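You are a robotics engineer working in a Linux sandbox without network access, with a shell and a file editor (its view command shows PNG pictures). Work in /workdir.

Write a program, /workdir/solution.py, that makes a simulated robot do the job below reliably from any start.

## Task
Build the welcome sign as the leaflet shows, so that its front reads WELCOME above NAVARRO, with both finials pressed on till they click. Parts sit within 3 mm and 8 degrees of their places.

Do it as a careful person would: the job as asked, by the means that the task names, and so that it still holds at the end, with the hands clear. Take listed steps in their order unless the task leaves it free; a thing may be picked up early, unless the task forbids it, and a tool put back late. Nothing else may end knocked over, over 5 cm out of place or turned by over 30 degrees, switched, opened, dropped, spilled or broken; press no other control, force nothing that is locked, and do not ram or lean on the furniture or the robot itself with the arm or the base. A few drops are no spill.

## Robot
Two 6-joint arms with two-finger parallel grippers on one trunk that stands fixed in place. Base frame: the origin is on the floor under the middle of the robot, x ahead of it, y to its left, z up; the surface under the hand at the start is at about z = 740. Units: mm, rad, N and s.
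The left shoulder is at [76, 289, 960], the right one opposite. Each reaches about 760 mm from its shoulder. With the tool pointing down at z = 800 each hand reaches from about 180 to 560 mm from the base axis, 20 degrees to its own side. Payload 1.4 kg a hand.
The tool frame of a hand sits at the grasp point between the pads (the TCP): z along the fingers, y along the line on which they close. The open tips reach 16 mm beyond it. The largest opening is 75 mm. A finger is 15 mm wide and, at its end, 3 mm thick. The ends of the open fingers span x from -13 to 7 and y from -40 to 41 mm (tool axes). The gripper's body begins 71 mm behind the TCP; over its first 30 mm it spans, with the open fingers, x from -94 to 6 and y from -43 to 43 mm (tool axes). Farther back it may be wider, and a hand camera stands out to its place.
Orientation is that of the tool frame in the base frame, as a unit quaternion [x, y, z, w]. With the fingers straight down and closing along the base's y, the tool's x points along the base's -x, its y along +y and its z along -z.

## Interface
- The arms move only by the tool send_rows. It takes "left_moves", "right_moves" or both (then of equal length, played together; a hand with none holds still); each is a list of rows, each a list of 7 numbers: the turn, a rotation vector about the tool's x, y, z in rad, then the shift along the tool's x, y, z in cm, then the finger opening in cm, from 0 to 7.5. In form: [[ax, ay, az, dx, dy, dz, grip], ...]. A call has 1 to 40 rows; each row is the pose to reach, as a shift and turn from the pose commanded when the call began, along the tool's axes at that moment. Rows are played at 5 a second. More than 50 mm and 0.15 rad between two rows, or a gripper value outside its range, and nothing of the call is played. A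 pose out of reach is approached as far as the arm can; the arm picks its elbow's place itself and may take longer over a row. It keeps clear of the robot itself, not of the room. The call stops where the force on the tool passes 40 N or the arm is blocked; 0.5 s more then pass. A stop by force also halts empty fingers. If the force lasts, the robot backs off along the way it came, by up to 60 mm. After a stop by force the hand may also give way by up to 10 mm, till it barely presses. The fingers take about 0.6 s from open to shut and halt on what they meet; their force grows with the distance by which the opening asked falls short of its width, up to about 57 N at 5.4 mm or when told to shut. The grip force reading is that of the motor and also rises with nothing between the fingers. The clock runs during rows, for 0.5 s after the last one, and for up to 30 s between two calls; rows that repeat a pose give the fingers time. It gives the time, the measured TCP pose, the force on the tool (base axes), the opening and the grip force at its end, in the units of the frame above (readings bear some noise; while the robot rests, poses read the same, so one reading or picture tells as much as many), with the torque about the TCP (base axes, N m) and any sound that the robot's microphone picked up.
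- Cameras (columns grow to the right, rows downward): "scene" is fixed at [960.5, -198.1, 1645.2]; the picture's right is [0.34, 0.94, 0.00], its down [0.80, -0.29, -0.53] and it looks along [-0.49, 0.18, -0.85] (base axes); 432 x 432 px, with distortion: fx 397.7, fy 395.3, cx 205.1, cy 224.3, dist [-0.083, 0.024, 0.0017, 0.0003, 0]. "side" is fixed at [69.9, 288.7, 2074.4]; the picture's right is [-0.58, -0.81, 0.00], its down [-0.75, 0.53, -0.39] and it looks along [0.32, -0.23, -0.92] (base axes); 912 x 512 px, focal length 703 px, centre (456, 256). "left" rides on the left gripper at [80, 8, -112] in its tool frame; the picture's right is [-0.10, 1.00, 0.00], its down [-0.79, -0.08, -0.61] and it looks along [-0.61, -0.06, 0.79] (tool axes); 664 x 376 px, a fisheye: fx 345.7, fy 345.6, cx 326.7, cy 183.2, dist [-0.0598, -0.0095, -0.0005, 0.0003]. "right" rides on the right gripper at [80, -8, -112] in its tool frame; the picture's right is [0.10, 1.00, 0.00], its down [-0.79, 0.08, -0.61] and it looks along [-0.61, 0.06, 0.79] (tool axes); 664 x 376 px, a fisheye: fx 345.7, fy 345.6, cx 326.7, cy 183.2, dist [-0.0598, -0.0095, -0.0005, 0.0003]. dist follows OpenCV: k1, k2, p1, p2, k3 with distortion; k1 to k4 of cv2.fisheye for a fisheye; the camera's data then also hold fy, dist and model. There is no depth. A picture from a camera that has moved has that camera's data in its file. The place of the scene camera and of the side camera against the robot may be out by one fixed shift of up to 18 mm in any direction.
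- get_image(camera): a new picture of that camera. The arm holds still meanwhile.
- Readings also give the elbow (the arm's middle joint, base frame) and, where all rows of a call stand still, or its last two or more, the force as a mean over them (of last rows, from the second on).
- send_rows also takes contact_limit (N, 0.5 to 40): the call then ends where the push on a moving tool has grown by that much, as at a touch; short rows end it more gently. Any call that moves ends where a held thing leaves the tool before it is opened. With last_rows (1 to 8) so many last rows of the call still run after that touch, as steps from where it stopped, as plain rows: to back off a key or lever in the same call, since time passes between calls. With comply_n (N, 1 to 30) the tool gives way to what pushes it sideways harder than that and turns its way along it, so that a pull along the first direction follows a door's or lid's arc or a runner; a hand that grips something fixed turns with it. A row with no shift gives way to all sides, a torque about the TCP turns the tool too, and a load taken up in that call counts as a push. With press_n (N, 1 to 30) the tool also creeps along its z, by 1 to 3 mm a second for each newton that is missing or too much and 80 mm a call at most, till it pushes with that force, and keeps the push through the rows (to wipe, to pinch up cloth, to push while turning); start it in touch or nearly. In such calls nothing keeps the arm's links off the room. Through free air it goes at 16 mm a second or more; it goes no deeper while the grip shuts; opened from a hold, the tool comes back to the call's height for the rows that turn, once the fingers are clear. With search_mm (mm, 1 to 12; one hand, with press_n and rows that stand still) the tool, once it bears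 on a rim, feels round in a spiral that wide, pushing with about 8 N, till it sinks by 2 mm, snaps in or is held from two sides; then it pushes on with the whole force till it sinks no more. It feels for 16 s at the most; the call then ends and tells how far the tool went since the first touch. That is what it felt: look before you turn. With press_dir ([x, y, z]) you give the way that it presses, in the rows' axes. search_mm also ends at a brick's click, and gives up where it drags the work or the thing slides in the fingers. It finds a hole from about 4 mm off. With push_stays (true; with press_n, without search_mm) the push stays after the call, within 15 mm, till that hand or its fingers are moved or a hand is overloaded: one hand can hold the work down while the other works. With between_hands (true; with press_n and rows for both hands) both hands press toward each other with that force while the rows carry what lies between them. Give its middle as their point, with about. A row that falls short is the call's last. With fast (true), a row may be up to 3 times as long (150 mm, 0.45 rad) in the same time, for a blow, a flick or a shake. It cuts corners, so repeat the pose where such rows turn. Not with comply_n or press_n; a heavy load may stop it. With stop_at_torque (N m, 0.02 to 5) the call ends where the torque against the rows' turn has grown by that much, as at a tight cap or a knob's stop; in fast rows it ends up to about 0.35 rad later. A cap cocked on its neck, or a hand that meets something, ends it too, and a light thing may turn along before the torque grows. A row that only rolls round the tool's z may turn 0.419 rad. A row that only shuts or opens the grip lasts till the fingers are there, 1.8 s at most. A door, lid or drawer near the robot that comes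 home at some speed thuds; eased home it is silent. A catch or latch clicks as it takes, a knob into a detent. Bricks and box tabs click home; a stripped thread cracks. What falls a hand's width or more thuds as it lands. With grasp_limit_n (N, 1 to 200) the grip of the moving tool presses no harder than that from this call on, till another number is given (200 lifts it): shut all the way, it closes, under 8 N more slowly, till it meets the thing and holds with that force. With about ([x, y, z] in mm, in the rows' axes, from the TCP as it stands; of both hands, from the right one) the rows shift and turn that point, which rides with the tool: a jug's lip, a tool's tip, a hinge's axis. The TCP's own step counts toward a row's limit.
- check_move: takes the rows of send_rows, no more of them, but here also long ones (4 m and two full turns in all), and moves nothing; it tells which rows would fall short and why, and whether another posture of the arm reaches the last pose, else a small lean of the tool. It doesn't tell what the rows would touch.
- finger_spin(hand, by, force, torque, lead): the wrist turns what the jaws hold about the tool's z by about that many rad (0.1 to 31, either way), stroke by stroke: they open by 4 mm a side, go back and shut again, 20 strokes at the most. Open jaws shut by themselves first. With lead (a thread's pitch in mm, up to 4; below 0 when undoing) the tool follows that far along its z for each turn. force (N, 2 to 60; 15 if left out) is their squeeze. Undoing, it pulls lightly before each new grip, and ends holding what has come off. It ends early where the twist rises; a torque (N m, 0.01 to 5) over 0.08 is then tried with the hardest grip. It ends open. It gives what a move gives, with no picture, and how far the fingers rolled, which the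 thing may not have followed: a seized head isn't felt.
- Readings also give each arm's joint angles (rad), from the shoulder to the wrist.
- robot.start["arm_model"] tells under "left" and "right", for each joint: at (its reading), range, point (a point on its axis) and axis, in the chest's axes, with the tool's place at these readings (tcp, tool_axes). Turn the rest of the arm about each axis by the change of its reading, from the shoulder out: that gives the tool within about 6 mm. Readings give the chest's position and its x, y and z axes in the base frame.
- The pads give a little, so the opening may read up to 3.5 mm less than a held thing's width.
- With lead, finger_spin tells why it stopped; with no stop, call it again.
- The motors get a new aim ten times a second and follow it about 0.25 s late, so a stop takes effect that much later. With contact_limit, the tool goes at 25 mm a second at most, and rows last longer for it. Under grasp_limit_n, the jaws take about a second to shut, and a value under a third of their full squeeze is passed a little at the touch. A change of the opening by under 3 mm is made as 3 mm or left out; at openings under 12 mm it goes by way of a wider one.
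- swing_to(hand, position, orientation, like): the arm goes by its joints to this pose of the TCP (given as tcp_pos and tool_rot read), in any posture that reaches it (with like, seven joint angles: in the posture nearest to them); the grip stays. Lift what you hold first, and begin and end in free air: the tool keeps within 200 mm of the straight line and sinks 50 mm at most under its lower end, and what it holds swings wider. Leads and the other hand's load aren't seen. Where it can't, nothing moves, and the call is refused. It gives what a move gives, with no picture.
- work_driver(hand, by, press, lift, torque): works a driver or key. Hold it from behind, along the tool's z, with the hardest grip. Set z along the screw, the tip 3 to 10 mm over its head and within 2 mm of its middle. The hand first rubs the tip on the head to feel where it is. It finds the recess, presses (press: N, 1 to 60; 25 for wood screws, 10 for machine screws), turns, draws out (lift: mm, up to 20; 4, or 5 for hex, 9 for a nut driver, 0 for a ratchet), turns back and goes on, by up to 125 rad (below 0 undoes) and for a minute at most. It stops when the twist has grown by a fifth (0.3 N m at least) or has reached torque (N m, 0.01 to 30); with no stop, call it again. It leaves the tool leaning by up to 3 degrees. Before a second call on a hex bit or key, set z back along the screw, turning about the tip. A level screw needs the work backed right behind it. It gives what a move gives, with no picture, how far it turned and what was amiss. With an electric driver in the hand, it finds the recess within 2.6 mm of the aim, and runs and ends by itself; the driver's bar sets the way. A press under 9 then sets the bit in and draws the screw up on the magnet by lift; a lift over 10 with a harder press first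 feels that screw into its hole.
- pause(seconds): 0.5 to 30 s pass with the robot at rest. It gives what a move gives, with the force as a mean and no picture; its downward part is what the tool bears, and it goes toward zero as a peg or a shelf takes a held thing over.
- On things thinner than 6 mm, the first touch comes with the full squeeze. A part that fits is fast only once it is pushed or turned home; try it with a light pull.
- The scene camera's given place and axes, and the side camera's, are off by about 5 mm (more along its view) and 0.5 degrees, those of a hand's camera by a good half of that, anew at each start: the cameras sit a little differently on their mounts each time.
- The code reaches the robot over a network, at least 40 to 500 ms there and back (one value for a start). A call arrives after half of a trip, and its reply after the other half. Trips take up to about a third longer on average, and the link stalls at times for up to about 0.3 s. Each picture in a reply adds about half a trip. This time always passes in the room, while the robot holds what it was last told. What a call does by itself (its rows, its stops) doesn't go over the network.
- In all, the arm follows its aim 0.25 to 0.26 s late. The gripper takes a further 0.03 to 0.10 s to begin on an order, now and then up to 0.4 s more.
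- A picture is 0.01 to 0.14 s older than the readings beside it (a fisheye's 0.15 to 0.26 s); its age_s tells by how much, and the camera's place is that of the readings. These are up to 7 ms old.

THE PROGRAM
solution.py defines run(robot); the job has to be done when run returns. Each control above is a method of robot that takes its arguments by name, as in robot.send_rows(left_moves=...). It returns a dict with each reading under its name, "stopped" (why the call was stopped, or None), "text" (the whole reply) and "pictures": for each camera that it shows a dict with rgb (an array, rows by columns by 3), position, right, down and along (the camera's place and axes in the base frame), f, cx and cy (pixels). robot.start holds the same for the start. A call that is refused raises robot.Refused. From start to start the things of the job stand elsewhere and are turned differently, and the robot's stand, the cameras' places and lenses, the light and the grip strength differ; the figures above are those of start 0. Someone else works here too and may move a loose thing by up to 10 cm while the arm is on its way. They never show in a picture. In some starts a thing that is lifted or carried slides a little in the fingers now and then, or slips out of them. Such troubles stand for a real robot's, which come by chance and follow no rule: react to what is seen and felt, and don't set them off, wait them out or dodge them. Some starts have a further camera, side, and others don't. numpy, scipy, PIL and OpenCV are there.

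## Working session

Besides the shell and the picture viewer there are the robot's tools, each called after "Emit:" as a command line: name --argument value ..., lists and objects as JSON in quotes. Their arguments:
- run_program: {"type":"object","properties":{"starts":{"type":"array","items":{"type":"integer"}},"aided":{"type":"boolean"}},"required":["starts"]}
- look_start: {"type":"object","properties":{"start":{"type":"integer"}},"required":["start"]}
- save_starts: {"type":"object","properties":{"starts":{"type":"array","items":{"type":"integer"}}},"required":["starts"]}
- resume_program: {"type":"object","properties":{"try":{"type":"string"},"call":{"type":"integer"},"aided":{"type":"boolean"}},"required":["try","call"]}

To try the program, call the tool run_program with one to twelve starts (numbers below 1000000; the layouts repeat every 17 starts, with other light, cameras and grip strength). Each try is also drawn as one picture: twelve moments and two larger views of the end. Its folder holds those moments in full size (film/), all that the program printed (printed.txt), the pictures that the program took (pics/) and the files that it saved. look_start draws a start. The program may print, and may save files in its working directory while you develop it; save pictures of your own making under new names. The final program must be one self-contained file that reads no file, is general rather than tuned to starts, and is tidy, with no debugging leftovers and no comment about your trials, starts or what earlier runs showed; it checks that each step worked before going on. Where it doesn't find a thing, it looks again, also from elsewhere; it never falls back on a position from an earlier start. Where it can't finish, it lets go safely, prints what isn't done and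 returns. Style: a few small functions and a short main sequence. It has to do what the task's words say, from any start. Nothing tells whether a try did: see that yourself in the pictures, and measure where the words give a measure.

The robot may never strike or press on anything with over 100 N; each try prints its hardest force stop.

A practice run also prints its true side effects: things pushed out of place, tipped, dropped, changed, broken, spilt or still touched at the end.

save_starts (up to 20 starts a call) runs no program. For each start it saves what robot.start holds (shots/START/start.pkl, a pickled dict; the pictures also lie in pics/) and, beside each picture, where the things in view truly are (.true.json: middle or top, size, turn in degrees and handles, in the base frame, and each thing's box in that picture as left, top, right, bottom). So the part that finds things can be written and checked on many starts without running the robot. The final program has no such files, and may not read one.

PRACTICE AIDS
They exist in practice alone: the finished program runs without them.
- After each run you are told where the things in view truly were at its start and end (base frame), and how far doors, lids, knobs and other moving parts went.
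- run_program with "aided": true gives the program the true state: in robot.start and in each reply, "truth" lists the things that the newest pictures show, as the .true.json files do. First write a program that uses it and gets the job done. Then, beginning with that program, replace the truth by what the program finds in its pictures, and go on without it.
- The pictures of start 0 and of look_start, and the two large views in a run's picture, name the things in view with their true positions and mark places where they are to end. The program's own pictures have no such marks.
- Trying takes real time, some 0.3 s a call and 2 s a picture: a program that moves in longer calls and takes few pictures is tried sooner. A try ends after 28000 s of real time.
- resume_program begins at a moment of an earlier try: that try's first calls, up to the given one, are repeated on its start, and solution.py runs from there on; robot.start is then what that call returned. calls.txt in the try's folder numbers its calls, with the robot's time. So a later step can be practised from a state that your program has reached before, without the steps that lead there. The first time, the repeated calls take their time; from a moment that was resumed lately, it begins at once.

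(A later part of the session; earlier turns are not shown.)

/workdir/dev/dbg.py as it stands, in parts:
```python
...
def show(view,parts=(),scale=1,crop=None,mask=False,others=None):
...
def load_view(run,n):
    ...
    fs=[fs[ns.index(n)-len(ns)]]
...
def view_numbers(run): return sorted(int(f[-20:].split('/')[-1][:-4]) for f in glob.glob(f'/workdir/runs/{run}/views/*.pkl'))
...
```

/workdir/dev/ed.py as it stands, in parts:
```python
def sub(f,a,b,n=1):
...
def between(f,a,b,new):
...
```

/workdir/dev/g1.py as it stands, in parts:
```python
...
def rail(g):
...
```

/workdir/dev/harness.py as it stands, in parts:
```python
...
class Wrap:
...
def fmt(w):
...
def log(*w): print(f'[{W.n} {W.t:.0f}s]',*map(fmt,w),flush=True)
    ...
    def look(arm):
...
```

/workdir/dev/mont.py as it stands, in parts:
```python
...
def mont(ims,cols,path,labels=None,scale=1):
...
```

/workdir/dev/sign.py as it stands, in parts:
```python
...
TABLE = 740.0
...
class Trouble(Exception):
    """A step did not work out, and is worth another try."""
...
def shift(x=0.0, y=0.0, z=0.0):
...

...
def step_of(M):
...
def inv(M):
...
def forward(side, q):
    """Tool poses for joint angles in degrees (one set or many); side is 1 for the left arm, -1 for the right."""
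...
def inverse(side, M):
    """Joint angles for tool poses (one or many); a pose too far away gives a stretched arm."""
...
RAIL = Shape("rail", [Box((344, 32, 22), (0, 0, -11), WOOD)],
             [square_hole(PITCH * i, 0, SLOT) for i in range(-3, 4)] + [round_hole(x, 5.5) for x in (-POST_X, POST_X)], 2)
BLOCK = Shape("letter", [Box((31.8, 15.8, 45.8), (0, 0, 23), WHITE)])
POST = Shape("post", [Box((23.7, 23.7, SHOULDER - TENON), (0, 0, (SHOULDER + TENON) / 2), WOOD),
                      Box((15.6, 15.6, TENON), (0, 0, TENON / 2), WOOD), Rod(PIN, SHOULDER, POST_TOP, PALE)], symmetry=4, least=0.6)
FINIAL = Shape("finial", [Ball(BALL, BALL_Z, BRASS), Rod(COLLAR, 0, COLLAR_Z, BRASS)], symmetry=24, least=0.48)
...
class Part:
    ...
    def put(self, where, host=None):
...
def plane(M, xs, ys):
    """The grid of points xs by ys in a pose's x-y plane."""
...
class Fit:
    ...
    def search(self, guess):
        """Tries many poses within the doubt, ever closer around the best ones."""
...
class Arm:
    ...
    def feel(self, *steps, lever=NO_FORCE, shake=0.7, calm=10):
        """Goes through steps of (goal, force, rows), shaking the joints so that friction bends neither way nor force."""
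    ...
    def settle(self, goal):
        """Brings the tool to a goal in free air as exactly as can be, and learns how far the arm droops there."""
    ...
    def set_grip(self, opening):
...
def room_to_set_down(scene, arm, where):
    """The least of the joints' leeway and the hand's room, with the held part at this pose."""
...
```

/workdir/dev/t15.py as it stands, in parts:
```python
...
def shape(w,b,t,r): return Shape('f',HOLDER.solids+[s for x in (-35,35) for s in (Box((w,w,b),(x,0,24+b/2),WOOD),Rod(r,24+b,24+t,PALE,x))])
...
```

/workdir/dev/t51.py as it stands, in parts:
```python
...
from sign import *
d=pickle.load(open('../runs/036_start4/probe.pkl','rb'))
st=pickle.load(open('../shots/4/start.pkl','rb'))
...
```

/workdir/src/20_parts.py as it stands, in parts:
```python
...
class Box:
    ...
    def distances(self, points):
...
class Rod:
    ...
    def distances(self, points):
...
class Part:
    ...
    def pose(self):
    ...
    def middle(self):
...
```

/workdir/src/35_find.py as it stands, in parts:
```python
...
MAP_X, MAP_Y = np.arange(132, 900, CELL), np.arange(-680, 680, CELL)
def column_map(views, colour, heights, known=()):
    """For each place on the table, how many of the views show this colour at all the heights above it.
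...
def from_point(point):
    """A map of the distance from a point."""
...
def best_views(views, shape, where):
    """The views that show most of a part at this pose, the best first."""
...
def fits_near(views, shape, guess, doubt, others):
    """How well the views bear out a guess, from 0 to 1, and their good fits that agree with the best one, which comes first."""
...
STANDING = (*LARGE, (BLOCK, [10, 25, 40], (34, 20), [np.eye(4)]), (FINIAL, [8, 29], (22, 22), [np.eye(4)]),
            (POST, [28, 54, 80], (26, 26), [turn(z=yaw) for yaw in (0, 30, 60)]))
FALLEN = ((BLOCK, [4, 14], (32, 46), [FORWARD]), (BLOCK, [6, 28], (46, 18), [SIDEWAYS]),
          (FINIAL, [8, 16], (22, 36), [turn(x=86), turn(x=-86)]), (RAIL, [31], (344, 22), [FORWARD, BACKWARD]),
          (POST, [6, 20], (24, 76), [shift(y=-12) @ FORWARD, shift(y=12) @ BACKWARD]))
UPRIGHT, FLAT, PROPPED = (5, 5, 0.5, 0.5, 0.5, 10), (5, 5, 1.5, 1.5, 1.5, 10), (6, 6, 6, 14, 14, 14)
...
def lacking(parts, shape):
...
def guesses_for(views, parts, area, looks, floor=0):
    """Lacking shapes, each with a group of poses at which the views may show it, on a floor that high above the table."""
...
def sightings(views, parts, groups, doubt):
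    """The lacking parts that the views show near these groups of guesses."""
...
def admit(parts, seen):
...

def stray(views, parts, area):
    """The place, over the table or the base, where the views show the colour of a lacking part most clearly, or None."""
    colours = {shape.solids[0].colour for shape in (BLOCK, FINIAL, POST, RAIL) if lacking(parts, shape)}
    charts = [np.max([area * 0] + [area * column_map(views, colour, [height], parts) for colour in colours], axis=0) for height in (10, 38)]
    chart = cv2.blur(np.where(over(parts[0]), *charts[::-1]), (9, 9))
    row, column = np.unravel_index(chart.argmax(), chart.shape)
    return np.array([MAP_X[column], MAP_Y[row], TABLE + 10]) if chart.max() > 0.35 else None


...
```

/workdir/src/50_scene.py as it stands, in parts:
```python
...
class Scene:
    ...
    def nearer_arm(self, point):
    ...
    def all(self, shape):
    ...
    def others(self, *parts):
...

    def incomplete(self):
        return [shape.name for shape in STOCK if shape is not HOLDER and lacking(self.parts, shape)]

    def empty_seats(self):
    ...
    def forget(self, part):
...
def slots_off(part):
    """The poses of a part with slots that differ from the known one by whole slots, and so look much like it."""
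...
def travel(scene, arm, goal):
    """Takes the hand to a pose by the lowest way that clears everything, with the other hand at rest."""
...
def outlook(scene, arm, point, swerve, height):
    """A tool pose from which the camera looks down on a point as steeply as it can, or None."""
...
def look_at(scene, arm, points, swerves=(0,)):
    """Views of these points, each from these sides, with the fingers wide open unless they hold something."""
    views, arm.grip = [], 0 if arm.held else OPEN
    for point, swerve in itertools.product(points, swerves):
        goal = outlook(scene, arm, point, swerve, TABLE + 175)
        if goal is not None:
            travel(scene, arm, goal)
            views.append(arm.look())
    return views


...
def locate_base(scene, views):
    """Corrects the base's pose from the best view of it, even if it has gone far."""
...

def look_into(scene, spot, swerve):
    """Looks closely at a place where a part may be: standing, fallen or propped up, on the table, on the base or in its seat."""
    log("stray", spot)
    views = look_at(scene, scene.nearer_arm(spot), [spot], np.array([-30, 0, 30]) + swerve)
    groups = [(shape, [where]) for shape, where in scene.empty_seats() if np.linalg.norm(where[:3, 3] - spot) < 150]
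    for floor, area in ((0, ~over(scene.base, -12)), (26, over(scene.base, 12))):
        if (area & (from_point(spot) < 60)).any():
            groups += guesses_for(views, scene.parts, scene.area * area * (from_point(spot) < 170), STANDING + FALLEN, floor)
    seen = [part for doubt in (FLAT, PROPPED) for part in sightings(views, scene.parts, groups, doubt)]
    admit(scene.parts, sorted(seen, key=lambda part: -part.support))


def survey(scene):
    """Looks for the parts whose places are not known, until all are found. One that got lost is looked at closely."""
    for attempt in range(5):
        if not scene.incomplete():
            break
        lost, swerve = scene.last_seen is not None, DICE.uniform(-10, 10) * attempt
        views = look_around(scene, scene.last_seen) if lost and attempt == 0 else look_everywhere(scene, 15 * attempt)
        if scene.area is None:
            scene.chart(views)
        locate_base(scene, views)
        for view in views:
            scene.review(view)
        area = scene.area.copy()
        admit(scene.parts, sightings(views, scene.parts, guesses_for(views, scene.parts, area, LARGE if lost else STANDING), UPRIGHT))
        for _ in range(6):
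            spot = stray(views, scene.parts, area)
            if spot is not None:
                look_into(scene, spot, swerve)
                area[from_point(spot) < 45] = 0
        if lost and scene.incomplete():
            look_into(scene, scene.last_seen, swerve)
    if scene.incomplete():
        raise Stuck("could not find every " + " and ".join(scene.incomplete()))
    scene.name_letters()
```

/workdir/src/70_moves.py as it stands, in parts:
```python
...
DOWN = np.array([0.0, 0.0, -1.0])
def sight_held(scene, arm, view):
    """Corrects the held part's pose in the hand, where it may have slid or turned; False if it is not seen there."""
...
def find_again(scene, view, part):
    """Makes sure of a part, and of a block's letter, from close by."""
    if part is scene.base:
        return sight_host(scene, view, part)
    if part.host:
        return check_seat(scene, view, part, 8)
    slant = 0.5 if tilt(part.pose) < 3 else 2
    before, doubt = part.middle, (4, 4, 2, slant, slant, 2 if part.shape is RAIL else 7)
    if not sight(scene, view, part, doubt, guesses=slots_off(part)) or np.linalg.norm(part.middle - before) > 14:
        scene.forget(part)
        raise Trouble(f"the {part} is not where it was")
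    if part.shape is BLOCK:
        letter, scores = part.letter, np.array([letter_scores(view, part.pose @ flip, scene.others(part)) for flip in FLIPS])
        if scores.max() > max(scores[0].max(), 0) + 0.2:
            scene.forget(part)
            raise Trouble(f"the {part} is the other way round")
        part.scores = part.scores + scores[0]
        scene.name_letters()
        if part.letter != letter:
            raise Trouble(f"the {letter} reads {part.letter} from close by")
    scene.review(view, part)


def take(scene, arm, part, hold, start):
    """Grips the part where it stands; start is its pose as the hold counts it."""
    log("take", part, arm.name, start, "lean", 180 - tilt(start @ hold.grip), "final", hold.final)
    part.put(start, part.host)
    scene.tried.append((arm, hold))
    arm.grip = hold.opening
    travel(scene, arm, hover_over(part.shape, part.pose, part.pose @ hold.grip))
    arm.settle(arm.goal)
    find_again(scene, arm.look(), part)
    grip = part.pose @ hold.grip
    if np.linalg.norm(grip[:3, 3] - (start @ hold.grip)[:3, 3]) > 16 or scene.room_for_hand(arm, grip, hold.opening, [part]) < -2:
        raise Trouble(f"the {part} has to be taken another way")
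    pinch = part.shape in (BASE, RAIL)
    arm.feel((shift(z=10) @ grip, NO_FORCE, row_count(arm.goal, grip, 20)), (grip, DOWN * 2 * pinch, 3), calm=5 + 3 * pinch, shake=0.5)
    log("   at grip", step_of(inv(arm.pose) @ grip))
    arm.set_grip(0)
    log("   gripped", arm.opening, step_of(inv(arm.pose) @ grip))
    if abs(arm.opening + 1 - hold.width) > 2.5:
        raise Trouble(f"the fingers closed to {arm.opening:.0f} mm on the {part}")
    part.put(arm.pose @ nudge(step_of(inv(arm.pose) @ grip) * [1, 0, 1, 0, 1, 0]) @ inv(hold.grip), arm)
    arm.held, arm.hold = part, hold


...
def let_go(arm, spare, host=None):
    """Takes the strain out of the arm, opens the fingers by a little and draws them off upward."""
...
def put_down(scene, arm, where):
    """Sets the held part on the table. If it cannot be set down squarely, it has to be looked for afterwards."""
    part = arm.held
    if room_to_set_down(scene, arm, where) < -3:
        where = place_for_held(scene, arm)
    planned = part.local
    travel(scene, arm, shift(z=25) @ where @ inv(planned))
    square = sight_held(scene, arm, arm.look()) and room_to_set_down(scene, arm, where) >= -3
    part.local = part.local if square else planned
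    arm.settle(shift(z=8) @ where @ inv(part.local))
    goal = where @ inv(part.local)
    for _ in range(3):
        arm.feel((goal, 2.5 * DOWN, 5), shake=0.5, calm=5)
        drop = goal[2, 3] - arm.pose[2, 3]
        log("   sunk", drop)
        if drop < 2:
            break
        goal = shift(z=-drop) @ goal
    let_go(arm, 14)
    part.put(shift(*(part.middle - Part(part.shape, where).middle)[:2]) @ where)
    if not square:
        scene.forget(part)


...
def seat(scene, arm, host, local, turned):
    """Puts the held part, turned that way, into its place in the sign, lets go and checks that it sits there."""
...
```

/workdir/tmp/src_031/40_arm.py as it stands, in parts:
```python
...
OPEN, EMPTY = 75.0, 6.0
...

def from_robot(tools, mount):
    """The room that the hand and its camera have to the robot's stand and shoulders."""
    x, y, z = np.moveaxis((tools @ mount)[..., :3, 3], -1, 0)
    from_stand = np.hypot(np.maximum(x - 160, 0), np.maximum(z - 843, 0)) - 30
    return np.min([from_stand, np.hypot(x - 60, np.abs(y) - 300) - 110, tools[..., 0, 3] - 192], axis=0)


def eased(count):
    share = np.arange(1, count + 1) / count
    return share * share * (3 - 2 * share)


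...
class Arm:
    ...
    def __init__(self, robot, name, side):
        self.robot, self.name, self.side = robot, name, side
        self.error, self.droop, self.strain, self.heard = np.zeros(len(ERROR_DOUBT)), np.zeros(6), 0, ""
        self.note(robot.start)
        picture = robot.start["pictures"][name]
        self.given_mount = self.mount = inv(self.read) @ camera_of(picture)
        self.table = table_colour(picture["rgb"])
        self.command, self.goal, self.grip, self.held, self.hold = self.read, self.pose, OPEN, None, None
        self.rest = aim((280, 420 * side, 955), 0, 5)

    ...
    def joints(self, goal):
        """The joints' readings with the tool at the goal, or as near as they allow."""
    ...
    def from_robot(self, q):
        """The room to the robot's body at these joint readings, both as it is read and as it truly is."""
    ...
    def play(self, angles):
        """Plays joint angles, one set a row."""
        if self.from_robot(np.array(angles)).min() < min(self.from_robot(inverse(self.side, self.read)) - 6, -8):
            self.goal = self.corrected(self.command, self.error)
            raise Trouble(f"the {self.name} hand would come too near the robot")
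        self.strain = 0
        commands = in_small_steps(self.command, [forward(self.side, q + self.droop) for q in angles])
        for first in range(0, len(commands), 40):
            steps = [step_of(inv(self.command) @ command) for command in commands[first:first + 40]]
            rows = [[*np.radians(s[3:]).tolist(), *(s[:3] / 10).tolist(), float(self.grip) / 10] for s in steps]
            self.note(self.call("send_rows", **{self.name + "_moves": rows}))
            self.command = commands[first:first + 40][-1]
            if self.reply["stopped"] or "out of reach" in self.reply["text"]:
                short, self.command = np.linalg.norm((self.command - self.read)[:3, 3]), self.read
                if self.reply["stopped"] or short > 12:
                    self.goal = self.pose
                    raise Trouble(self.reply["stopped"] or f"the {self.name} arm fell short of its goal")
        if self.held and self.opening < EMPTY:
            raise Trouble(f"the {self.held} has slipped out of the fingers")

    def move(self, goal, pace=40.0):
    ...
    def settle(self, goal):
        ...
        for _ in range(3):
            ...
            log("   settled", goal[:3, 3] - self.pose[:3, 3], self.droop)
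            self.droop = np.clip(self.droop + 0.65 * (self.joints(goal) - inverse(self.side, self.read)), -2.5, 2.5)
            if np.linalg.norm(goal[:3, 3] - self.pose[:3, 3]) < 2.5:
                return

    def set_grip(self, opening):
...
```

```bash
cd /workdir/dev; cat > t52.py <<'E'
import pickle,numpy as np,sys,itertools,glob
sys.path.insert(0,'.')
from harness import *
pos,neg=pickle.load(open('/workdir/tmp/body.pkl','rb'))
TP=np.array([forward(p[0],p[1]) for p in pos]); TN=np.array([forward(*n) for n in neg])
def f(T,pts):
    P=np.einsum('nij,kj->nki',T[:,:3,:3],np.array(pts,float))+T[:,None,:3,3]
    x,y,z=np.moveaxis(P,-1,0)
    return np.hypot(np.maximum(x-160,0),np.maximum(z-843,0)).min(1),np.hypot(x-60,np.abs(y)-300).min(1)
res=[]
for xs,w,zs in itertools.product(((-44,),(-70,-20),(-94,6)),(0,30,50,70),((-70,),(-80,),(-80,-120),(-80,-150),(-80,-166,-220),(-60,-100))):
    pts=list(itertools.product(xs,(-w,w),zs))
    (a,b),(c,d)=f(TP,pts),f(TN,pts)
    best=min((((a>s)&(b>r)).mean()+.5*((c<=s)|(d<=r)).mean(),((a>s)&(b>r)).mean(),((c<=s)|(d<=r)).mean(),s,r) for s,r in itertools.product(range(10,140,5),range(40,170,5)))
    res.append((best,xs,w,zs))
for r in sorted(res)[:12]: print(np.round(r[0],3),r[1:])
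E
python3 t52.py; sed -n 1,80p harness.py; cat v.py | head -30
```

```text
[  0.08   0.01   0.14  95.   140.  ] ((-44,), 0, (-60, -100))
[  0.08   0.02   0.12 100.   145.  ] ((-44,), 0, (-80,))
[  0.08   0.02   0.13 110.   145.  ] ((-44,), 0, (-70,))
[  0.09   0.02   0.13  80.   110.  ] ((-44,), 30, (-60, -100))
[  0.09   0.04   0.09  80.   115.  ] ((-44,), 30, (-80,))
[  0.09   0.01   0.15  90.   130.  ] ((-70, -20), 0, (-60, -100))
[ 0.09  0.03  0.11 55.   85.  ] ((-70, -20), 50, (-60, -100))
[ 0.09  0.03  0.11 65.   90.  ] ((-44,), 50, (-60, -100))
[  0.09   0.03   0.11  90.   135.  ] ((-70, -20), 0, (-80,))
[  0.09   0.05   0.09  60.   100.  ] ((-70, -20), 30, (-60, -100))
[ 0.09  0.02  0.14 55.   80.  ] ((-94, 6), 50, (-60, -100))
[  0.09   0.01   0.17 100.   145.  ] ((-44,), 0, (-80, -120))
"development wrapper: logging, call counting, saved views"
import sys; sys.path.insert(0,'/workdir/dev')
from dbg import *
import os
class Wrap:
    def __init__(s,robot,n=0): s._r=robot; s.start=robot.start; s.Refused=robot.Refused; s.n=n; s.t=0; s.truth=robot.start.get('truth')
    def __getstate__(s): return {'n':s.n}
    def __getattr__(s,name):
        if name.startswith('_'): raise AttributeError(name)
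        def f(**kw):
            s.n+=1
            try: r=getattr(s._r,name)(**kw)
            except s.Refused as e: print(f'[{s.n}] REFUSED',name,e); raise
            s.t=r.get('t',s.t); s.truth=r.get('truth',s.truth)
            extra={k:v for k,v in r.items() if k not in KNOWN and 'allow a turn' not in k and 'mean force' not in k}
            extra={k:v for k,v in extra.items() if not k.startswith('stop')}
            if r['stopped'] or extra: print(f'[{s.n}] {name} stopped={str(r["stopped"])[:110]} {str(extra)[:170]}')
            return r
        return f
KNOWN={'stopped','text','t','pictures','taken','truth','chest position','chest axes'}|{h+k for h in('left','right') for k in ('_tcp_pos','_tool_rot','_ft_force','_wrist_torque','_gripper_width','_finger_force','_joint angles','_elbow')}
W=None
def fmt(w):
    if isinstance(w,np.ndarray) and w.shape==(4,4): return f'{w[:3,3].round(1)}/{heading(w):.1f}/{tilt(w):.1f}'
    if isinstance(w,(float,np.floating)): return f'{w:.2f}'
    return str(w)
def log(*w): print(f'[{W.n} {W.t:.0f}s]',*map(fmt,w),flush=True)
def setup(robot,n=0):
    global W
    W=Wrap(robot,n); sign.log=log
    old=Arm.look; os.makedirs('views',exist_ok=True)
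    def look(arm):
        v=old(arm); v.n=W.n
        pickle.dump(dict(camera=v.camera,table=arm.table,mount=arm.mount,opening=arm.opening,name=arm.name,read=v.read),open(f'views/{W.n:03d}.pkl','wb')); return v
    Arm.look=look
    return W
def save(name,obj): pickle.dump((W.n,obj),open(f'{name}.pkl','wb')); log('saved',name)
def restore(path,robot):
    n,obj=pickle.load(open(path,'rb')); w=setup(robot,n); return w,obj
import traceback
def checkpoints():
    "saves the scene before each task step as sNNN.pkl (NNN = call number)"
    for name in ('advance',):
        def wrap(f,name=name):
            def g(scene):
                pickle.dump((W.n,scene),open(f's{W.n:04d}.pkl','wb')); log('==',name,len(steps_left(scene)))
                if len(steps_left(scene))<=STOP[0]: raise Stuck('stop for dev')
                return f(scene)
            return g
        setattr(sign,name,wrap(getattr(sign,name)))
STOP=[-1]
def resumed(robot,run,n):
    w,scene=restore(f'/workdir/runs/{run}/s{n:04d}.pkl',robot)
    for a in scene.arms: a.robot=w; a.strain=getattr(a,'strain',0); a.heard=''
    scene.tried=[]; scene.finished=False
    for p in scene.parts: p.pressed=getattr(p,'pressed',getattr(p,'clicked',False))
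    checkpoints(); return w,scene
def quiet(f,*a):
    "prints to a file only; the last lines go to the reply"
    import contextlib
    with open('log.txt','w',buffering=1) as out, contextlib.redirect_stdout(out):
        try: f(*a)
        except Stuck as e: print('STUCK',e)
        except Exception: traceback.print_exc(file=out)
    L=open('log.txt').read().splitlines()
    print('\n'.join(l[:150] for l in [l for l in L[:-2] if 'TROUBLE' in l or 'not done' in l][-8:]+L[-2:]))

def drops(plan,seed=0):
    "dev only: lets go of the held part at a random moment of its carry; plan(part, count of lifts) says when"
    rng=np.random.default_rng(seed); old=Arm.play; state={'held':None,'rows':None,'n':0}
    def play(arm,angles):
        if arm.held is not state['held'] and (arm.held or arm is state.get('arm')):
            state.update(held=arm.held,arm=arm,rows=None)
            if arm.held and arm.held.shape is not BASE:
                state['n']+=1; state['rows']=plan(arm.held,state['n'],rng)
        if arm.held and state['rows'] is not None:
            k=state['rows']
            if k>=len(angles): state['rows']-=len(angles)
            else:
                state['rows']=None; part=arm.held
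                if k>1: old(arm,angles[:k-1])
"python3 v.py run n1 n2 ... : montage of logged views"
from harness import *
import sys
run=sys.argv[1]; ns=[int(a) for a in sys.argv[2:]]
al=view_numbers(run)
if len(ns)==2 and ns[1]<0: ns=[n for n in al if n>=ns[0]][:-ns[1]]
mont([show(load_view(run,n)) for n in ns],2 if len(ns)<5 else 3,'/workdir/tmp/a.png',ns,1 if len(ns)<5 else .75)
```

```bash
cd /workdir/dev; cat > t53.py <<'E'
from harness import *
import glob
R=[]
for f in glob.glob('/workdir/runs/0[23][0-9]_start*/views/*.pkl'):
    d=pickle.load(open(f,'rb')); x,y,z=(d['read']@shift(-44,0,-80))[:3,3]
    R.append((np.hypot(max(x-160,0),max(z-843,0)),np.hypot(x-60,abs(y)-300),f.split('/')[3],f.split('/')[-1]))
print(len(R))
print([(round(r[0]),*r[2:]) for r in sorted(R)[:40]])
print([(round(r[1]),*r[2:]) for r in sorted(R,key=lambda r:r[1])[:20]])
E
python3 t53.py; sed -n 80,200p harness.py; cat drop.py full.py
```

```text
6625
[(61, '035_start44', '432.pkl'), (64, '035_start44', '436.pkl'), (80, '035_start44', '201.pkl'), (86, '035_start44', '205.pkl'), (89, '020_start4', '256.pkl'), (103, '029_start21', '329.pkl'), (104, '029_start21', '646.pkl'), (104, '029_start21', '325.pkl'), (106, '030_start29', '430.pkl'), (110, '035_start43', '306.pkl'), (110, '020_start4', '269.pkl'), (110, '029_start21', '642.pkl'), (112, '029_start21', '316.pkl'), (113, '030_start29', '434.pkl'), (115, '029_start21', '633.pkl'), (117, '023_start4', '417.pkl'), (118, '020_start4', '265.pkl'), (119, '035_start43', '310.pkl'), (120, '035_start43', '440.pkl'), (122, '023_start4', '421.pkl'), (123, '025_start7', '125.pkl'), (124, '025_start3', '574.pkl'), (127, '025_start3', '578.pkl'), (129, '023_start4', '408.pkl'), (129, '025_start3', '562.pkl'), (130, '025_start7', '399.pkl'), (130, '032_start32',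 '225.pkl'), (131, '035_start45', '232.pkl'), (132, '025_start7', '107.pkl'), (133, '032_start32', '239.pkl'), (133, '029_start21', '266.pkl'), (135, '029_start21', '309.pkl'), (135, '029_start19', '446.pkl'), (136, '024_start1', '336.pkl'), (137, '029_start21', '1122.pkl'), (137, '025_start3', '500.pkl'), (137, '029_start21', '280.pkl'), (138, '024_start1', '332.pkl'), (138, '029_start21', '123.pkl'), (138, '025_start3', '496.pkl')]
[(206, '025_start3', '574.pkl'), (211, '025_start3', '578.pkl'), (211, '029_start21', '276.pkl'), (216, '029_start21', '280.pkl'), (223, '029_start21', '266.pkl'), (225, '023_start4', '417.pkl'), (226, '029_start21', '161.pkl'), (226, '029_start21', '132.pkl'), (226, '029_start21', '329.pkl'), (227, '023_start4', '421.pkl'), (228, '035_start39', '673.pkl'), (228, '029_start21', '165.pkl'), (228, '029_start21', '316.pkl'), (228, '023_start4', '408.pkl'), (229, '029_start21', '136.pkl'), (232, '029_start21', '325.pkl'), (235, '035_start45', '037.pkl'), (236, '032_start32', '239.pkl'), (236, '029_start21', '123.pkl'), (236, '032_start32', '235.pkl')]
                if k>1: old(arm,angles[:k-1])
                arm.grip=arm.opening+6; arm.held=None
                old(arm,angles[max(k-1,0):k+2]); log('DEV DROP',part,part.pose)
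                arm.grip=0; old(arm,[angles[min(k+1,len(angles)-1)]]*3); arm.held=part; arm.goal=arm.corrected(arm.command,arm.error)
                raise Trouble('dev drop')
        return old(arm,angles)
    Arm.play=play
import sys; sys.path.insert(0,'/workdir/dev')
from harness import *
def run(robot):
    w=setup(robot); checkpoints(); done=set()
    def plan(part,n,rng):
        key=(part.shape.name,part.letter)
        p={'letter':.22,'post':.5,'finial':.5,'rail':.35}[key[0]]
        if key in done or rng.random()>p: return None
        done.add(key); return int(rng.integers(3,28))
    drops(plan,int(robot.start['left_tcp_pos'][0]*10)); quiet(sign.run,w)
import sys; sys.path.insert(0,'/workdir/dev')
from harness import *
def run(robot):
    w=setup(robot); checkpoints(); quiet(sign.run,w)
```

```bash
cd /workdir/dev; cat > t54.py <<'E'
import glob,re,numpy as np
S=[]
for f in glob.glob('/workdir/runs/0[23][0-9]_start*/log.txt'):
    L=open(f).read().splitlines()
    for i,l in enumerate(L):
        m=re.search(r'settled \[([^\]]*)\]',l)
        if m:
            v=np.array(m.group(1).split(),float); S.append((np.linalg.norm(v),f.split('/')[3],l[:60],'settled' in L[i-1]))
print(len(S),np.percentile([s[0] for s in S],[50,90,99,99.7]))
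for s in sorted(S)[::-1][:28]: print(round(s[0]),*s[1:])
E
python3 t54.py; grep -h "TROUBLE" /workdir/runs/0{25,26,27,28,29,30,32}_start*/log.txt | sed 's/^[^T]*//; s/letter [A-Z]/letter/' | sort | uniq -c | sort -rn | head -20
```

```text
2312 [ 1.50379518  4.07380352 14.04868612 38.55358717]
52 035_start40 [413 884s]    settled [-32.05  -2.51 -40.93] [-0.09  0.25 -0 False
51 035_start40 [414 887s]    settled [-36.    -0.32 -36.47] [0.19 2.02 0.55 True
51 035_start39 [320 666s]    settled [-34.86   2.14 -37.12] [0.14 2.31 0.93 True
51 035_start40 [415 890s]    settled [-36.96  -0.4  -34.52] [0.65 2.5  1.77 True
49 035_start39 [321 669s]    settled [-33.63   1.64 -36.02] [0.59 2.5  2.34 True
49 035_start39 [319 663s]    settled [-25.69   0.42 -41.29] [-0.01  0.08 -0 False
48 035_start40 [457 987s]    settled [31.58 -0.87 36.62] [1.1  2.5  2.26 2. False
38 035_start41 [311 675s]    settled [14.49  9.78 33.57] [ 0.11  2.39  1.46 False
32 035_start39 [326 680s]    settled [18.93 -9.36 24.22] [1.   2.5  2.5  2. False
30 035_start39 [327 683s]    settled [19.88 -2.79 21.65] [0.5  1.65 0.74 2. True
26 035_start46 [435 918s]    settled [25.3  -0.57  7.56] [0.62 0.86 1.24 2. False
24 030_start29 [531 1173s]    settled [ -2.     0.8  -24.12] [ 0.01  0.03 - False
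23 025_start7 [330 783s]    settled [ -9.77   3.34 -20.18] [ 0.47 -2.5   2 False
22 035_start39 [328 686s]    settled [17.74 -0.44 12.19] [ 0.09  0.53 -0.04 True
21 035_start46 [519 1138s]    settled [15.53 -2.21 14.08] [-0.16  0.99  0.6 False
20 025_start7 [331 786s]    settled [ -9.25  -0.26 -18.09] [ 0.92 -2.5   2 True
20 035_start41 [288 628s]    settled [ -9.03  -1.92 -17.71] [ 0.09  0.84  0 True
20 035_start41 [287 625s]    settled [ -8.21  -0.79 -18.01] [-0.05 -0.1   0 False
20 035_start41 [289 631s]    settled [ -9.63  -1.81 -17.01] [ 0.09  1.68  0 True
19 025_start7 [332 789s]    settled [ -8.76  -0.98 -16.74] [ 1.06 -2.5   2 True
18 029_start21 [1030 2114s]    settled [  8.05   8.61 -13.04] [ 0.05 -0.01  False
16 029_start21 [1079 2230s]    settled [  0.92 -11.52  11.63] [-0.36  2.48  False
14 035_start46 [507 1101s]    settled [ -8.43  -0.17 -11.74] [-0.13 -0.15 - False
14 035_start46 [508 1104s]    settled [ -8.18  -0.6  -11.43] [-0.08  0.26   True
14 035_start40 [458 990s]    settled [ 9.64  0.02 10.  ] [0.3  0.94 0.2  1. True
14 035_start46 [509 1107s]    settled [ -7.82   0.02 -11.13] [-0.16  0.61   True
13 029_start21 [1031 2117s]    settled [  4.76   6.27 -10.73] [-0.17  1.01  True
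13 035_start39 [419 910s]    settled [ 7.32 -6.66 -8.38] [ 0.02 -0.62 -0.05 False
     14 TROUBLE the finial is not where it was
     14 TROUBLE the finial cannot be set down there as it is held
     10 TROUBLE dev drop
      8 TROUBLE the fingers closed to 0 mm on the finial
      5 TROUBLE the post is not where it was
      4 TROUBLE no hand can bring the finial to its place
      3 TROUBLE the letter does not sit right
      3 TROUBLE the finial has slid in the fingers
      2 TROUBLE the right arm fell short of its goal
      2 TROUBLE the rail is not where it was
      2 TROUBLE the rail is not seen in the hand
      1 TROUBLE the rail has to be taken another way
      1 TROUBLE the post has to be taken another way
      1 TROUBLE the letter is the other way round
      1 TROUBLE the left arm fell short of its goal
      1 TROUBLE the base is not where it was
      1 TROUBLE stopped in row 7 (right hand): the arm was blocked; the commanded pose is now the measured one
      1 TROUBLE stopped in row 6 (left hand): the force on the tool passed its limit at 40 N (the readings are from after the stop) (hand on the robot's body); the commanded pose is now the measured one
      1 TROUBLE stopped in row 5 (right hand): the held thing left the tool; the commanded pose is now the measured one
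      1 TROUBLE stopped in row 12 (left hand): the held thing left the tool; the commanded pose is now the measured onegrep: /workdir/runs/028_start*/log.txt: No such file or directory
```

```bash
cd /workdir/dev; cat t35.py t47.py; sed -n 1,60p dbg.py; grep -n "lost\|stray\|DEV DROP" ../runs/035_start44/log.txt | tail -12; grep -n "lost\|stray\|DEV DROP" ../runs/035_start45/log.txt | tail -12; ls ../runs/035_start44/*.pkl ../runs/035_start45/*.pkl | tr '\n' ' ' | sed 's/..\/runs\///g'
```

```text
"offline look_into: run checkpoint first_view shape"
from harness import *
run,ck,n=sys.argv[1],int(sys.argv[2]),int(sys.argv[3])
n0,scene=pickle.load(open(f'/workdir/runs/{run}/s{ck:04d}.pkl','rb'))
V=[load_view(run,m) for m in view_numbers(run) if m>=n][:3]
spot=np.array(sys.argv[4:7],float)
p=min(scene.others(scene.base),key=lambda p:np.linalg.norm(p.middle-spot)) if len(sys.argv)<8 else [p for p in scene.parts if str(p)==sys.argv[7] and not p.host][int(sys.argv[8]) if len(sys.argv)>8 else 0]
print('without',p,fmt(p.pose)); scene.parts.remove(p)
sign.log=lambda *w: print(*map(fmt,w)); sign.look_at=lambda *a: V
t=time.time(); look_into(scene,spot,0); print(time.time()-t)
mont([show(v,scene.parts[-1:],2,(spot,440,440),others=scene.parts) for v in V],3,'/workdir/tmp/a.png')
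"replays check_seat on the last letter and the inspections"
from harness import *
R={}
def rec(*w):
    if 'sits' in w[0]: R.setdefault(KEY[0],[]).append(w[2])
sign.log=rec; KEY=[0]
for run in sys.argv[1:]:
    L=open(f'/workdir/runs/{run}/log.txt').read().splitlines()
    cks=[(int(l[1:].split()[0]),int(l.split()[-1])) for l in L if '== advance' in l]
    ck=[c for c,k in cks if k==0][-1]; ns=view_numbers(run)
    last=[int(l[1:].split()[0]) for l in L if 'seated?' in l][-1]
    for key,n,host in (('last',[n for n in ns if n>last][0],None),('low',ns[-2],BASE),('up',ns[-1],RAIL)):
        scene=pickle.load(open(f'/workdir/runs/{run}/s{ck:04d}.pkl','rb'))[1]; v=load_view(run,n); KEY[0]=key
        bl=[b for b in scene.all(BLOCK) if b.host.shape is (host or RAIL)]
        if not host: bl=[max(bl,key=lambda b:b.local[0,3])]
        for b in bl:
            try: check_seat(scene,v,b,99)
            except Trouble as t: print(run,key,t)
for k,v in R.items(): v=np.array(v); print(k,len(v),'mean',v.mean(0),'sd',v.std(0),'max',np.abs(v).max(0))
import sys; sys.path.insert(0,'/workdir/dev')
from sign import *
import sign, pickle, time
from mont import mont
np.set_printoptions(precision=2,suppress=True,linewidth=170)
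def camera_of(pic): return pose(Rotation.from_matrix(np.array([pic['right'],pic['down'],pic['along']]).T).as_matrix(),pic['position'])
def show(view,parts=(),scale=1,crop=None,mask=False,others=None):
    im=(np.clip(view.rgb*view.balance*0.5,0,1)**0.8*255).astype(np.uint8)
    if mask: im[view.clear<128]=im[view.clear<128]//2+np.uint8([0,0,90])
    im=cv2.resize(im,None,fx=scale,fy=scale,interpolation=cv2.INTER_CUBIC)
    for p in parts:
        s=Scan(view,p.shape,p.pose,[o for o in (parts if others is None else others) if o is not p],2)
        if not s.count: continue
        o,w=s.peaks()
        for u,a,b in zip(s.pixels,o,w):
            c=(0,255,255) if abs(a)<0.8 and b>0.3 else (255,0,255)
            x,y=np.int32(((u+0.5)*scale-0.5).round())
            im[max(y,0):y+1+(scale>1),max(x,0):x+1+(scale>1)]=c
    if crop is not None:
        c,w,h=crop; u,v=np.int32(view.project(np.array(c,float))*scale)
        u=np.clip(u-w//2,0,im.shape[1]-w); v=np.clip(v-h//2,0,im.shape[0]-h); im=im[v:v+h,u:u+w]
    return np.ascontiguousarray(im[::-1,::-1])
import json,glob
def load_view(run,n):
    d=pickle.load(open(f'/workdir/runs/{run}/views/{n:03d}.pkl','rb'))
    ns=view_numbers(run); fs=sorted(glob.glob(f'/workdir/runs/{run}/pics/*_left.png')+glob.glob(f'/workdir/runs/{run}/pics/*_right.png'),key=lambda f:int(f.split('/')[-1].split('_')[0]))
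    fs=[fs[ns.index(n)-len(ns)]]
    pic=json.load(open(fs[0][:-4]+'.json')); pic['rgb']=cv2.imread(fs[0])[:,:,::-1]
    v=View(pic,d['camera'],d['table'],d['mount'],d['opening']); v.read=d['read']; v.n=n; v.name=d['name']; return v
def view_numbers(run): return sorted(int(f[-20:].split('/')[-1][:-4]) for f in glob.glob(f'/workdir/runs/{run}/views/*.pkl'))
def top_view(scene,extra=()):
    im=np.zeros(scene.from_edge.shape+(3,),np.uint8); im[scene.from_edge>0]=(40,90,40); im[scene.from_leaflet<0]=(160,160,160)
    im=np.ascontiguousarray(im.transpose(1,0,2)[::-1,::-1])
    px=lambda P: np.int32(np.c_[len(MAP_Y)-1-(P[:,1]-MAP_Y[0])/CELL,len(MAP_X)-1-(P[:,0]-MAP_X[0])/CELL].round())
    for p in list(scene.parts)+list(extra):
        P=px(apply(p.pose,p.shape.points)); cv2.polylines(im,[cv2.convexHull(P)],True,(255,60,60) if p in extra else (255,255,255))
        if p.letter: cv2.putText(im,p.letter,tuple(int(c) for c in P.mean(0)+[-5,-6]),0,.45,(255,255,0))
    return im
import copyreg
def _shape(n): return getattr(sign,n)
copyreg.pickle(Shape,lambda s:(_shape,([k for k,v in vars(sign).items() if v is s][0],)))
297:[383 789s] stray [314. 164. 750.]
446:[531 1208s] DEV DROP finial [ 415.7 -133.3  911. ]/-111.3/7.3
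448:[532 1210s] lost finial [ 415.6 -133.5  910.4]/-111.5/7.0
451:[546 1236s] stray [ 620. -182.  750.]
452:[552 1246s] stray [ 580. -108.  750.]
453:[558 1256s] stray [ 418.64 -133.29  935.24]
455:[594 1303s] stray [ 638. -196.  750.]
456:[600 1314s] stray [ 418.64 -133.29  935.24]
458:[636 1362s] stray [ 418.64 -133.29  935.24]
460:[672 1414s] stray [ 418.64 -133.29  935.24]
462:[708 1465s] stray [ 692. -146.  750.]
463:[714 1478s] stray [ 418.64 -133.29  935.24]
238:[282 635s] DEV DROP post [668.4 138.7 844.6]/-20.8/1.1
240:[283 637s] lost post [668.3 138.9 844.7]/-20.6/1.4
243:[297 664s] stray [692. 188. 750.]
316:[373 866s] lost rail [332.9 -20.2 763.3]/-100.0/1.0
362:[428 1006s] DEV DROP finial [499.7  77.1 882.8]/-90.6/0.3
364:[429 1007s] lost finial [498.5  77.5 882.7]/-90.2/0.1
367:[443 1035s] stray [576. -32. 750.]
368:[450 1051s] stray [498.5   77.49 907.65]
370:[486 1110s] stray [498.5   77.49 907.65]
372:[522 1170s] stray [498.5   77.49 907.65]
374:[558 1227s] stray [498.5   77.49 907.65]
376:[594 1287s] stray [498.5   77.49 907.65]
035_start44/s0086.pkl 035_start44/s0110.pkl 035_start44/s0126.pkl 035_start44/s0140.pkl 035_start44/s0156.pkl 035_start44/s0172.pkl 035_start44/s0198.pkl 035_start44/s0212.pkl 035_start44/s0226.pkl 035_start44/s0243.pkl 035_start44/s0260.pkl 035_start44/s0279.pkl 035_start44/s0298.pkl 035_start44/s0316.pkl 035_start44/s0331.pkl 035_start44/s0361.pkl 035_start44/s0389.pkl 035_start44/s0410.pkl 035_start44/s0416.pkl 035_start44/s0419.pkl 035_start44/s0422.pkl 035_start44/s0425.pkl 035_start44/s0428.pkl 035_start44/s0445.pkl 035_start44/s0459.pkl 035_start44/s0473.pkl 035_start44/s0491.pkl 035_start44/s0519.pkl 035_start45/s0080.pkl 035_start45/s0099.pkl 035_start45/s0115.pkl 035_start45/s0131.pkl 035_start45/s0160.pkl 035_start45/s0191.pkl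 035_start45/s0208.pkl 035_start45/s0223.pkl 035_start45/s0237.pkl 035_start45/s0255.pkl 035_start45/s0272.pkl 035_start45/s0303.pkl 035_start45/s0317.pkl 035_start45/s0338.pkl 035_start45/s0354.pkl 035_start45/s0370.pkl 035_start45/s0384.pkl 035_start45/s0403.pkl 035_start45/s0418.pkl 
```

```bash
cd /workdir/dev; cp -r ../src ../tmp/src_035; cat ed.py; python3 - <<'E'
from ed import *
# body rule
between('40_arm.py','def from_robot(tools, mount):','def eased','''def from_robot(tools, mount):
    """The room that the hand and its camera have to the robot's stand and shoulders."""
    x, y, z = np.moveaxis([(tools @ spot)[..., :3, 3] for spot in (mount, shift(-44, 0, -80))], -1, 0)
    camera, gripper = np.hypot(np.maximum(x - 160, 0), np.maximum(z - 843, 0))
    return np.min([camera - 30, gripper - 98, np.hypot(x[0] - 60, np.abs(y[0]) - 300) - 110, tools[..., 0, 3] - 192], axis=0)


''')
sub('40_arm.py','''        if self.held and self.opening < EMPTY:
            raise Trouble(f"the {self.held} has slipped out of the fingers")
''','''        if self.held and self.opening < self.width - 4:
            self.width = self.opening
            raise Trouble(f"the {self.held} has slipped")
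''')
sub('40_arm.py','''        self.command, self.goal, self.grip, self.held, self.hold = self.read, self.pose, OPEN, None, None
''','''        self.command, self.goal, self.grip = self.read, self.pose, OPEN
        self.held, self.hold, self.width = None, None, 0.0
''')
sub('40_arm.py','''            self.droop = np.clip(self.droop + 0.65 * (self.joints(goal) - inverse(self.side, self.read)), -2.5, 2.5)
            if np.linalg.norm(goal[:3, 3] - self.pose[:3, 3]) < 2.5:
                return
''','''            miss = np.linalg.norm(goal[:3, 3] - self.pose[:3, 3])
            if miss > 16:
                self.droop, self.goal = np.zeros(6), self.pose
                raise Trouble(f"the {self.name} hand is held up")
            self.droop = np.clip(self.droop + 0.65 * (self.joints(goal) - inverse(self.side, self.read)), -2.5, 2.5)
            if miss < 2.5:
                return
''')
sub('70_moves.py','    arm.held, arm.hold = part, hold\n','    arm.held, arm.hold, arm.width = part, hold, arm.opening\n')
E
grep -h "at grip" ../runs/0{29,30,32,35}_start*/log.txt | python3 -c "
import sys,re,numpy as np
V=np.array([re.search(r'grip \[([^\]]*)\]',l).group(1).split() for l in sys.stdin],float); n=np.linalg.norm(V[:,:3],axis=1)
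print(len(n),np.percentile(n,[50,90,97,99])); print(np.sort(n)[-30:].round(1))"
grep -h "gripped" ../runs/0{29,30,32,35}_start*/log.txt | awk '{print int($4)}' | sort -n | uniq -c | tr '\n' ';'
```

```text
def sub(f,a,b,n=1):
    s=open('/workdir/src/'+f).read(); assert s.count(a)>=1,(f,a); assert n==0 or s.count(a)==n,(f,a,s.count(a)); open('/workdir/src/'+f,'w').write(s.replace(a,b))
def between(f,a,b,new):
    s=open('/workdir/src/'+f).read(); i=s.index(a); j=s.index(b,i) if b else len(s); open('/workdir/src/'+f,'w').write(s[:i]+new+s[j:])
572 [ 1.39763379  3.20010568  5.34035333 14.60375094]
[ 4.   4.1  4.1  4.2  4.2  4.3  4.4  4.4  4.4  4.4  4.9  4.9  5.4  6.4
  6.8  7.3  7.5 11.7 12.2 13.3 13.4 13.6 13.9 14.4 15.2 15.6 15.7 16.3
 16.9 19. ]
     16 0;      3 8;      1 9;     15 15;     19 22;    170 23;     29 30;    266 31;     51 42;      2 45;
```

```bash
cd /workdir/dev; python3 - <<'E'
from ed import *
sub('70_moves.py','''    arm.set_grip(0)
    log("   gripped", arm.opening, step_of(inv(arm.pose) @ grip))
    if abs(arm.opening + 1 - hold.width) > 2.5:
        raise Trouble(f"the fingers closed to {arm.opening:.0f} mm on the {part}")
''','''    if np.linalg.norm((arm.pose - grip)[:3, 3]) < 9:
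        arm.set_grip(0)
    log("   gripped", arm.opening, step_of(inv(arm.pose) @ grip))
    if abs(arm.opening + 1 - hold.width) > 2.5:
        if part is not scene.base and not part.host:
            scene.forget(part)
        raise Trouble(f"the fingers did not close on the {part}")
''')
between('70_moves.py','    planned = part.local\n','    let_go(arm, 14)','''    planned, as_taken = part.local, abs(arm.opening + 1 - arm.hold.width) < 3
    travel(scene, arm, shift(z=25 if as_taken else 70) @ where @ inv(planned))
    square = as_taken and sight_held(scene, arm, arm.look()) and room_to_set_down(scene, arm, where) >= -3
    if square:
        arm.settle(shift(z=8) @ where @ inv(part.local))
    part.local, goal = part.local if square else planned, shift(z=-8) @ arm.goal
    for _ in range(16):  # a light push makes the arm sink, until the table bears it
        arm.feel((goal, 2.5 * DOWN, 5), shake=0.5, calm=5)
        drop = goal[2, 3] - arm.pose[2, 3]
        log("   sunk", drop)
        if drop < 2:
            break
        goal = shift(z=-drop) @ goal
''')
sub('70_moves.py','guesses=slots_off(part)) or','guesses=slots_off(part), sure=0.75) or')

between('35_find.py','def stray(views, parts, area):','','''def stray(views, parts, floors):
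    """The place, on one of the floors, where the views show the colour of a lacking part most clearly, or None."""
    colours = {shape.solids[0].colour for shape in (BLOCK, FINIAL, POST, RAIL) if lacking(parts, shape)}
    best = (0.35, None)
    for (floor, area), colour in itertools.product(floors, colours):
        chart = cv2.blur(area * column_map(views, colour, [floor + 11], parts), (9, 9))
        row, column = np.unravel_index(chart.argmax(), chart.shape)
        best = max(best, (chart.max(), np.array([MAP_X[column], MAP_Y[row], TABLE + floor + 11])), key=lambda found: found[0])
    return best[1]
''')
sub('50_scene.py','''    def incomplete(self):''','''    def floors(self, area):
        """The heights above the table at which a loose part may lie, each with its share of an area."""
        decks = [self.base] + [rail for rail in self.all(RAIL) if rail.host]
        tops = [(deck.pose[2, 3] - TABLE, distances(plane(shift(z=deck.middle[2]), MAP_X, MAP_Y), deck)) for deck in decks]
        return [(0, area * (tops[0][1] > -10))] + [(floor, area * (beyond < 12)) for floor, beyond in tops]

    def incomplete(self):''')
sub('50_scene.py','goal = outlook(scene, arm, point, swerve, TABLE + 175)','goal = outlook(scene, arm, point, swerve, max(TABLE + 175, point[2] + 110))')
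between('50_scene.py','def look_into(scene, spot, swerve):','def survey','''def look_into(scene, spot, swerve):
    """Looks closely at a place where a part may be: standing, fallen or propped up, on the table, on the sign or in its seat.

    The loose parts around it may have been knocked, and are made sure of first.
    """
    log("stray", spot)
    views = look_at(scene, scene.nearer_arm(spot), [spot], np.array([-30, 0, 30]) + swerve)
    for part in scene.parts[1:]:
        if not part.host and np.linalg.norm(part.middle - spot) < 110 and len(best_views(views, part.shape, part.pose)) > 1:
            fits = fits_near(views, part.shape, part.pose, FLAT, scene.others(part))[1]
            part.put(fits[0].pose) if fits else scene.forget(part)
    groups = [(shape, [where]) for shape, where in scene.empty_seats() if np.linalg.norm((where[:3, 3] - spot)[:2]) < 150]
    for floor, area in scene.floors(scene.area * (from_point(spot) < 170)):
        if (area * (from_point(spot) < 60)).any():
            groups += guesses_for(views, scene.parts, area, STANDING + FALLEN, floor)
    seen = [part for doubt in (FLAT, PROPPED) for part in sightings(views, scene.parts, groups, doubt)]
    admit(scene.parts, sorted(seen, key=lambda part: -part.support))


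''')
sub('50_scene.py','spot = stray(views, scene.parts, area)','spot = stray(views, scene.parts, scene.floors(area))')
E
./build.sh; cat > t55.py <<'E'
"offline survey after a loss: run checkpoint shape first_view last_view"
from harness import *
run,ck,name,a,b=sys.argv[1],int(sys.argv[2]),sys.argv[3],int(sys.argv[4]),int(sys.argv[5])
n0,scene=pickle.load(open(f'/workdir/runs/{run}/s{ck:04d}.pkl','rb'))
V=[load_view(run,m) for m in view_numbers(run) if a<=m<=b]
idx=int(sys.argv[6]) if len(sys.argv)>6 else 0
p=[p for p in scene.parts if str(p)==name and not p.host][idx]; print('without',p,fmt(p.pose),[v.n for v in V]); scene.parts.remove(p)
sign.log=lambda *w: print(*map(fmt,w)); locate_base(scene,V)
area=scene.area.copy()
for i in range(3):
    spot=stray(V,scene.parts,scene.floors(area)); print(spot)
    if spot is None: break
    area[from_point(spot)<45]=0
mont([show(v,scene.parts[:1],1,others=scene.parts) for v in V[:9]],3,'/workdir/tmp/a.png',[v.n for v in V[:9]],.75)
E
python3 t55.py 035_start44 519 finial 533 558; python3 t55.py 035_start45 418 finial 430 450
```

```text
without finial [ 620.2 -182.6  740. ]/-90.0/0.0 [537, 540, 542, 544, 546, 548, 550, 552, 554, 556, 558]
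   sight base [ 1.63 -4.28 -3.55 -0.18 -0.21  0.43] 0.79 523
[ 478. -148.  865.]
[ 724. -136.  751.]
None
without finial [ 344.9 -124.7  740. ]/-147.2/0.0 [434, 437, 439, 441, 443, 446, 448, 450]
   sight base [ 0.68 -1.2   0.16 -0.16 -0.04 -0.27] 0.69 754
[492.  58. 865.]
None
```

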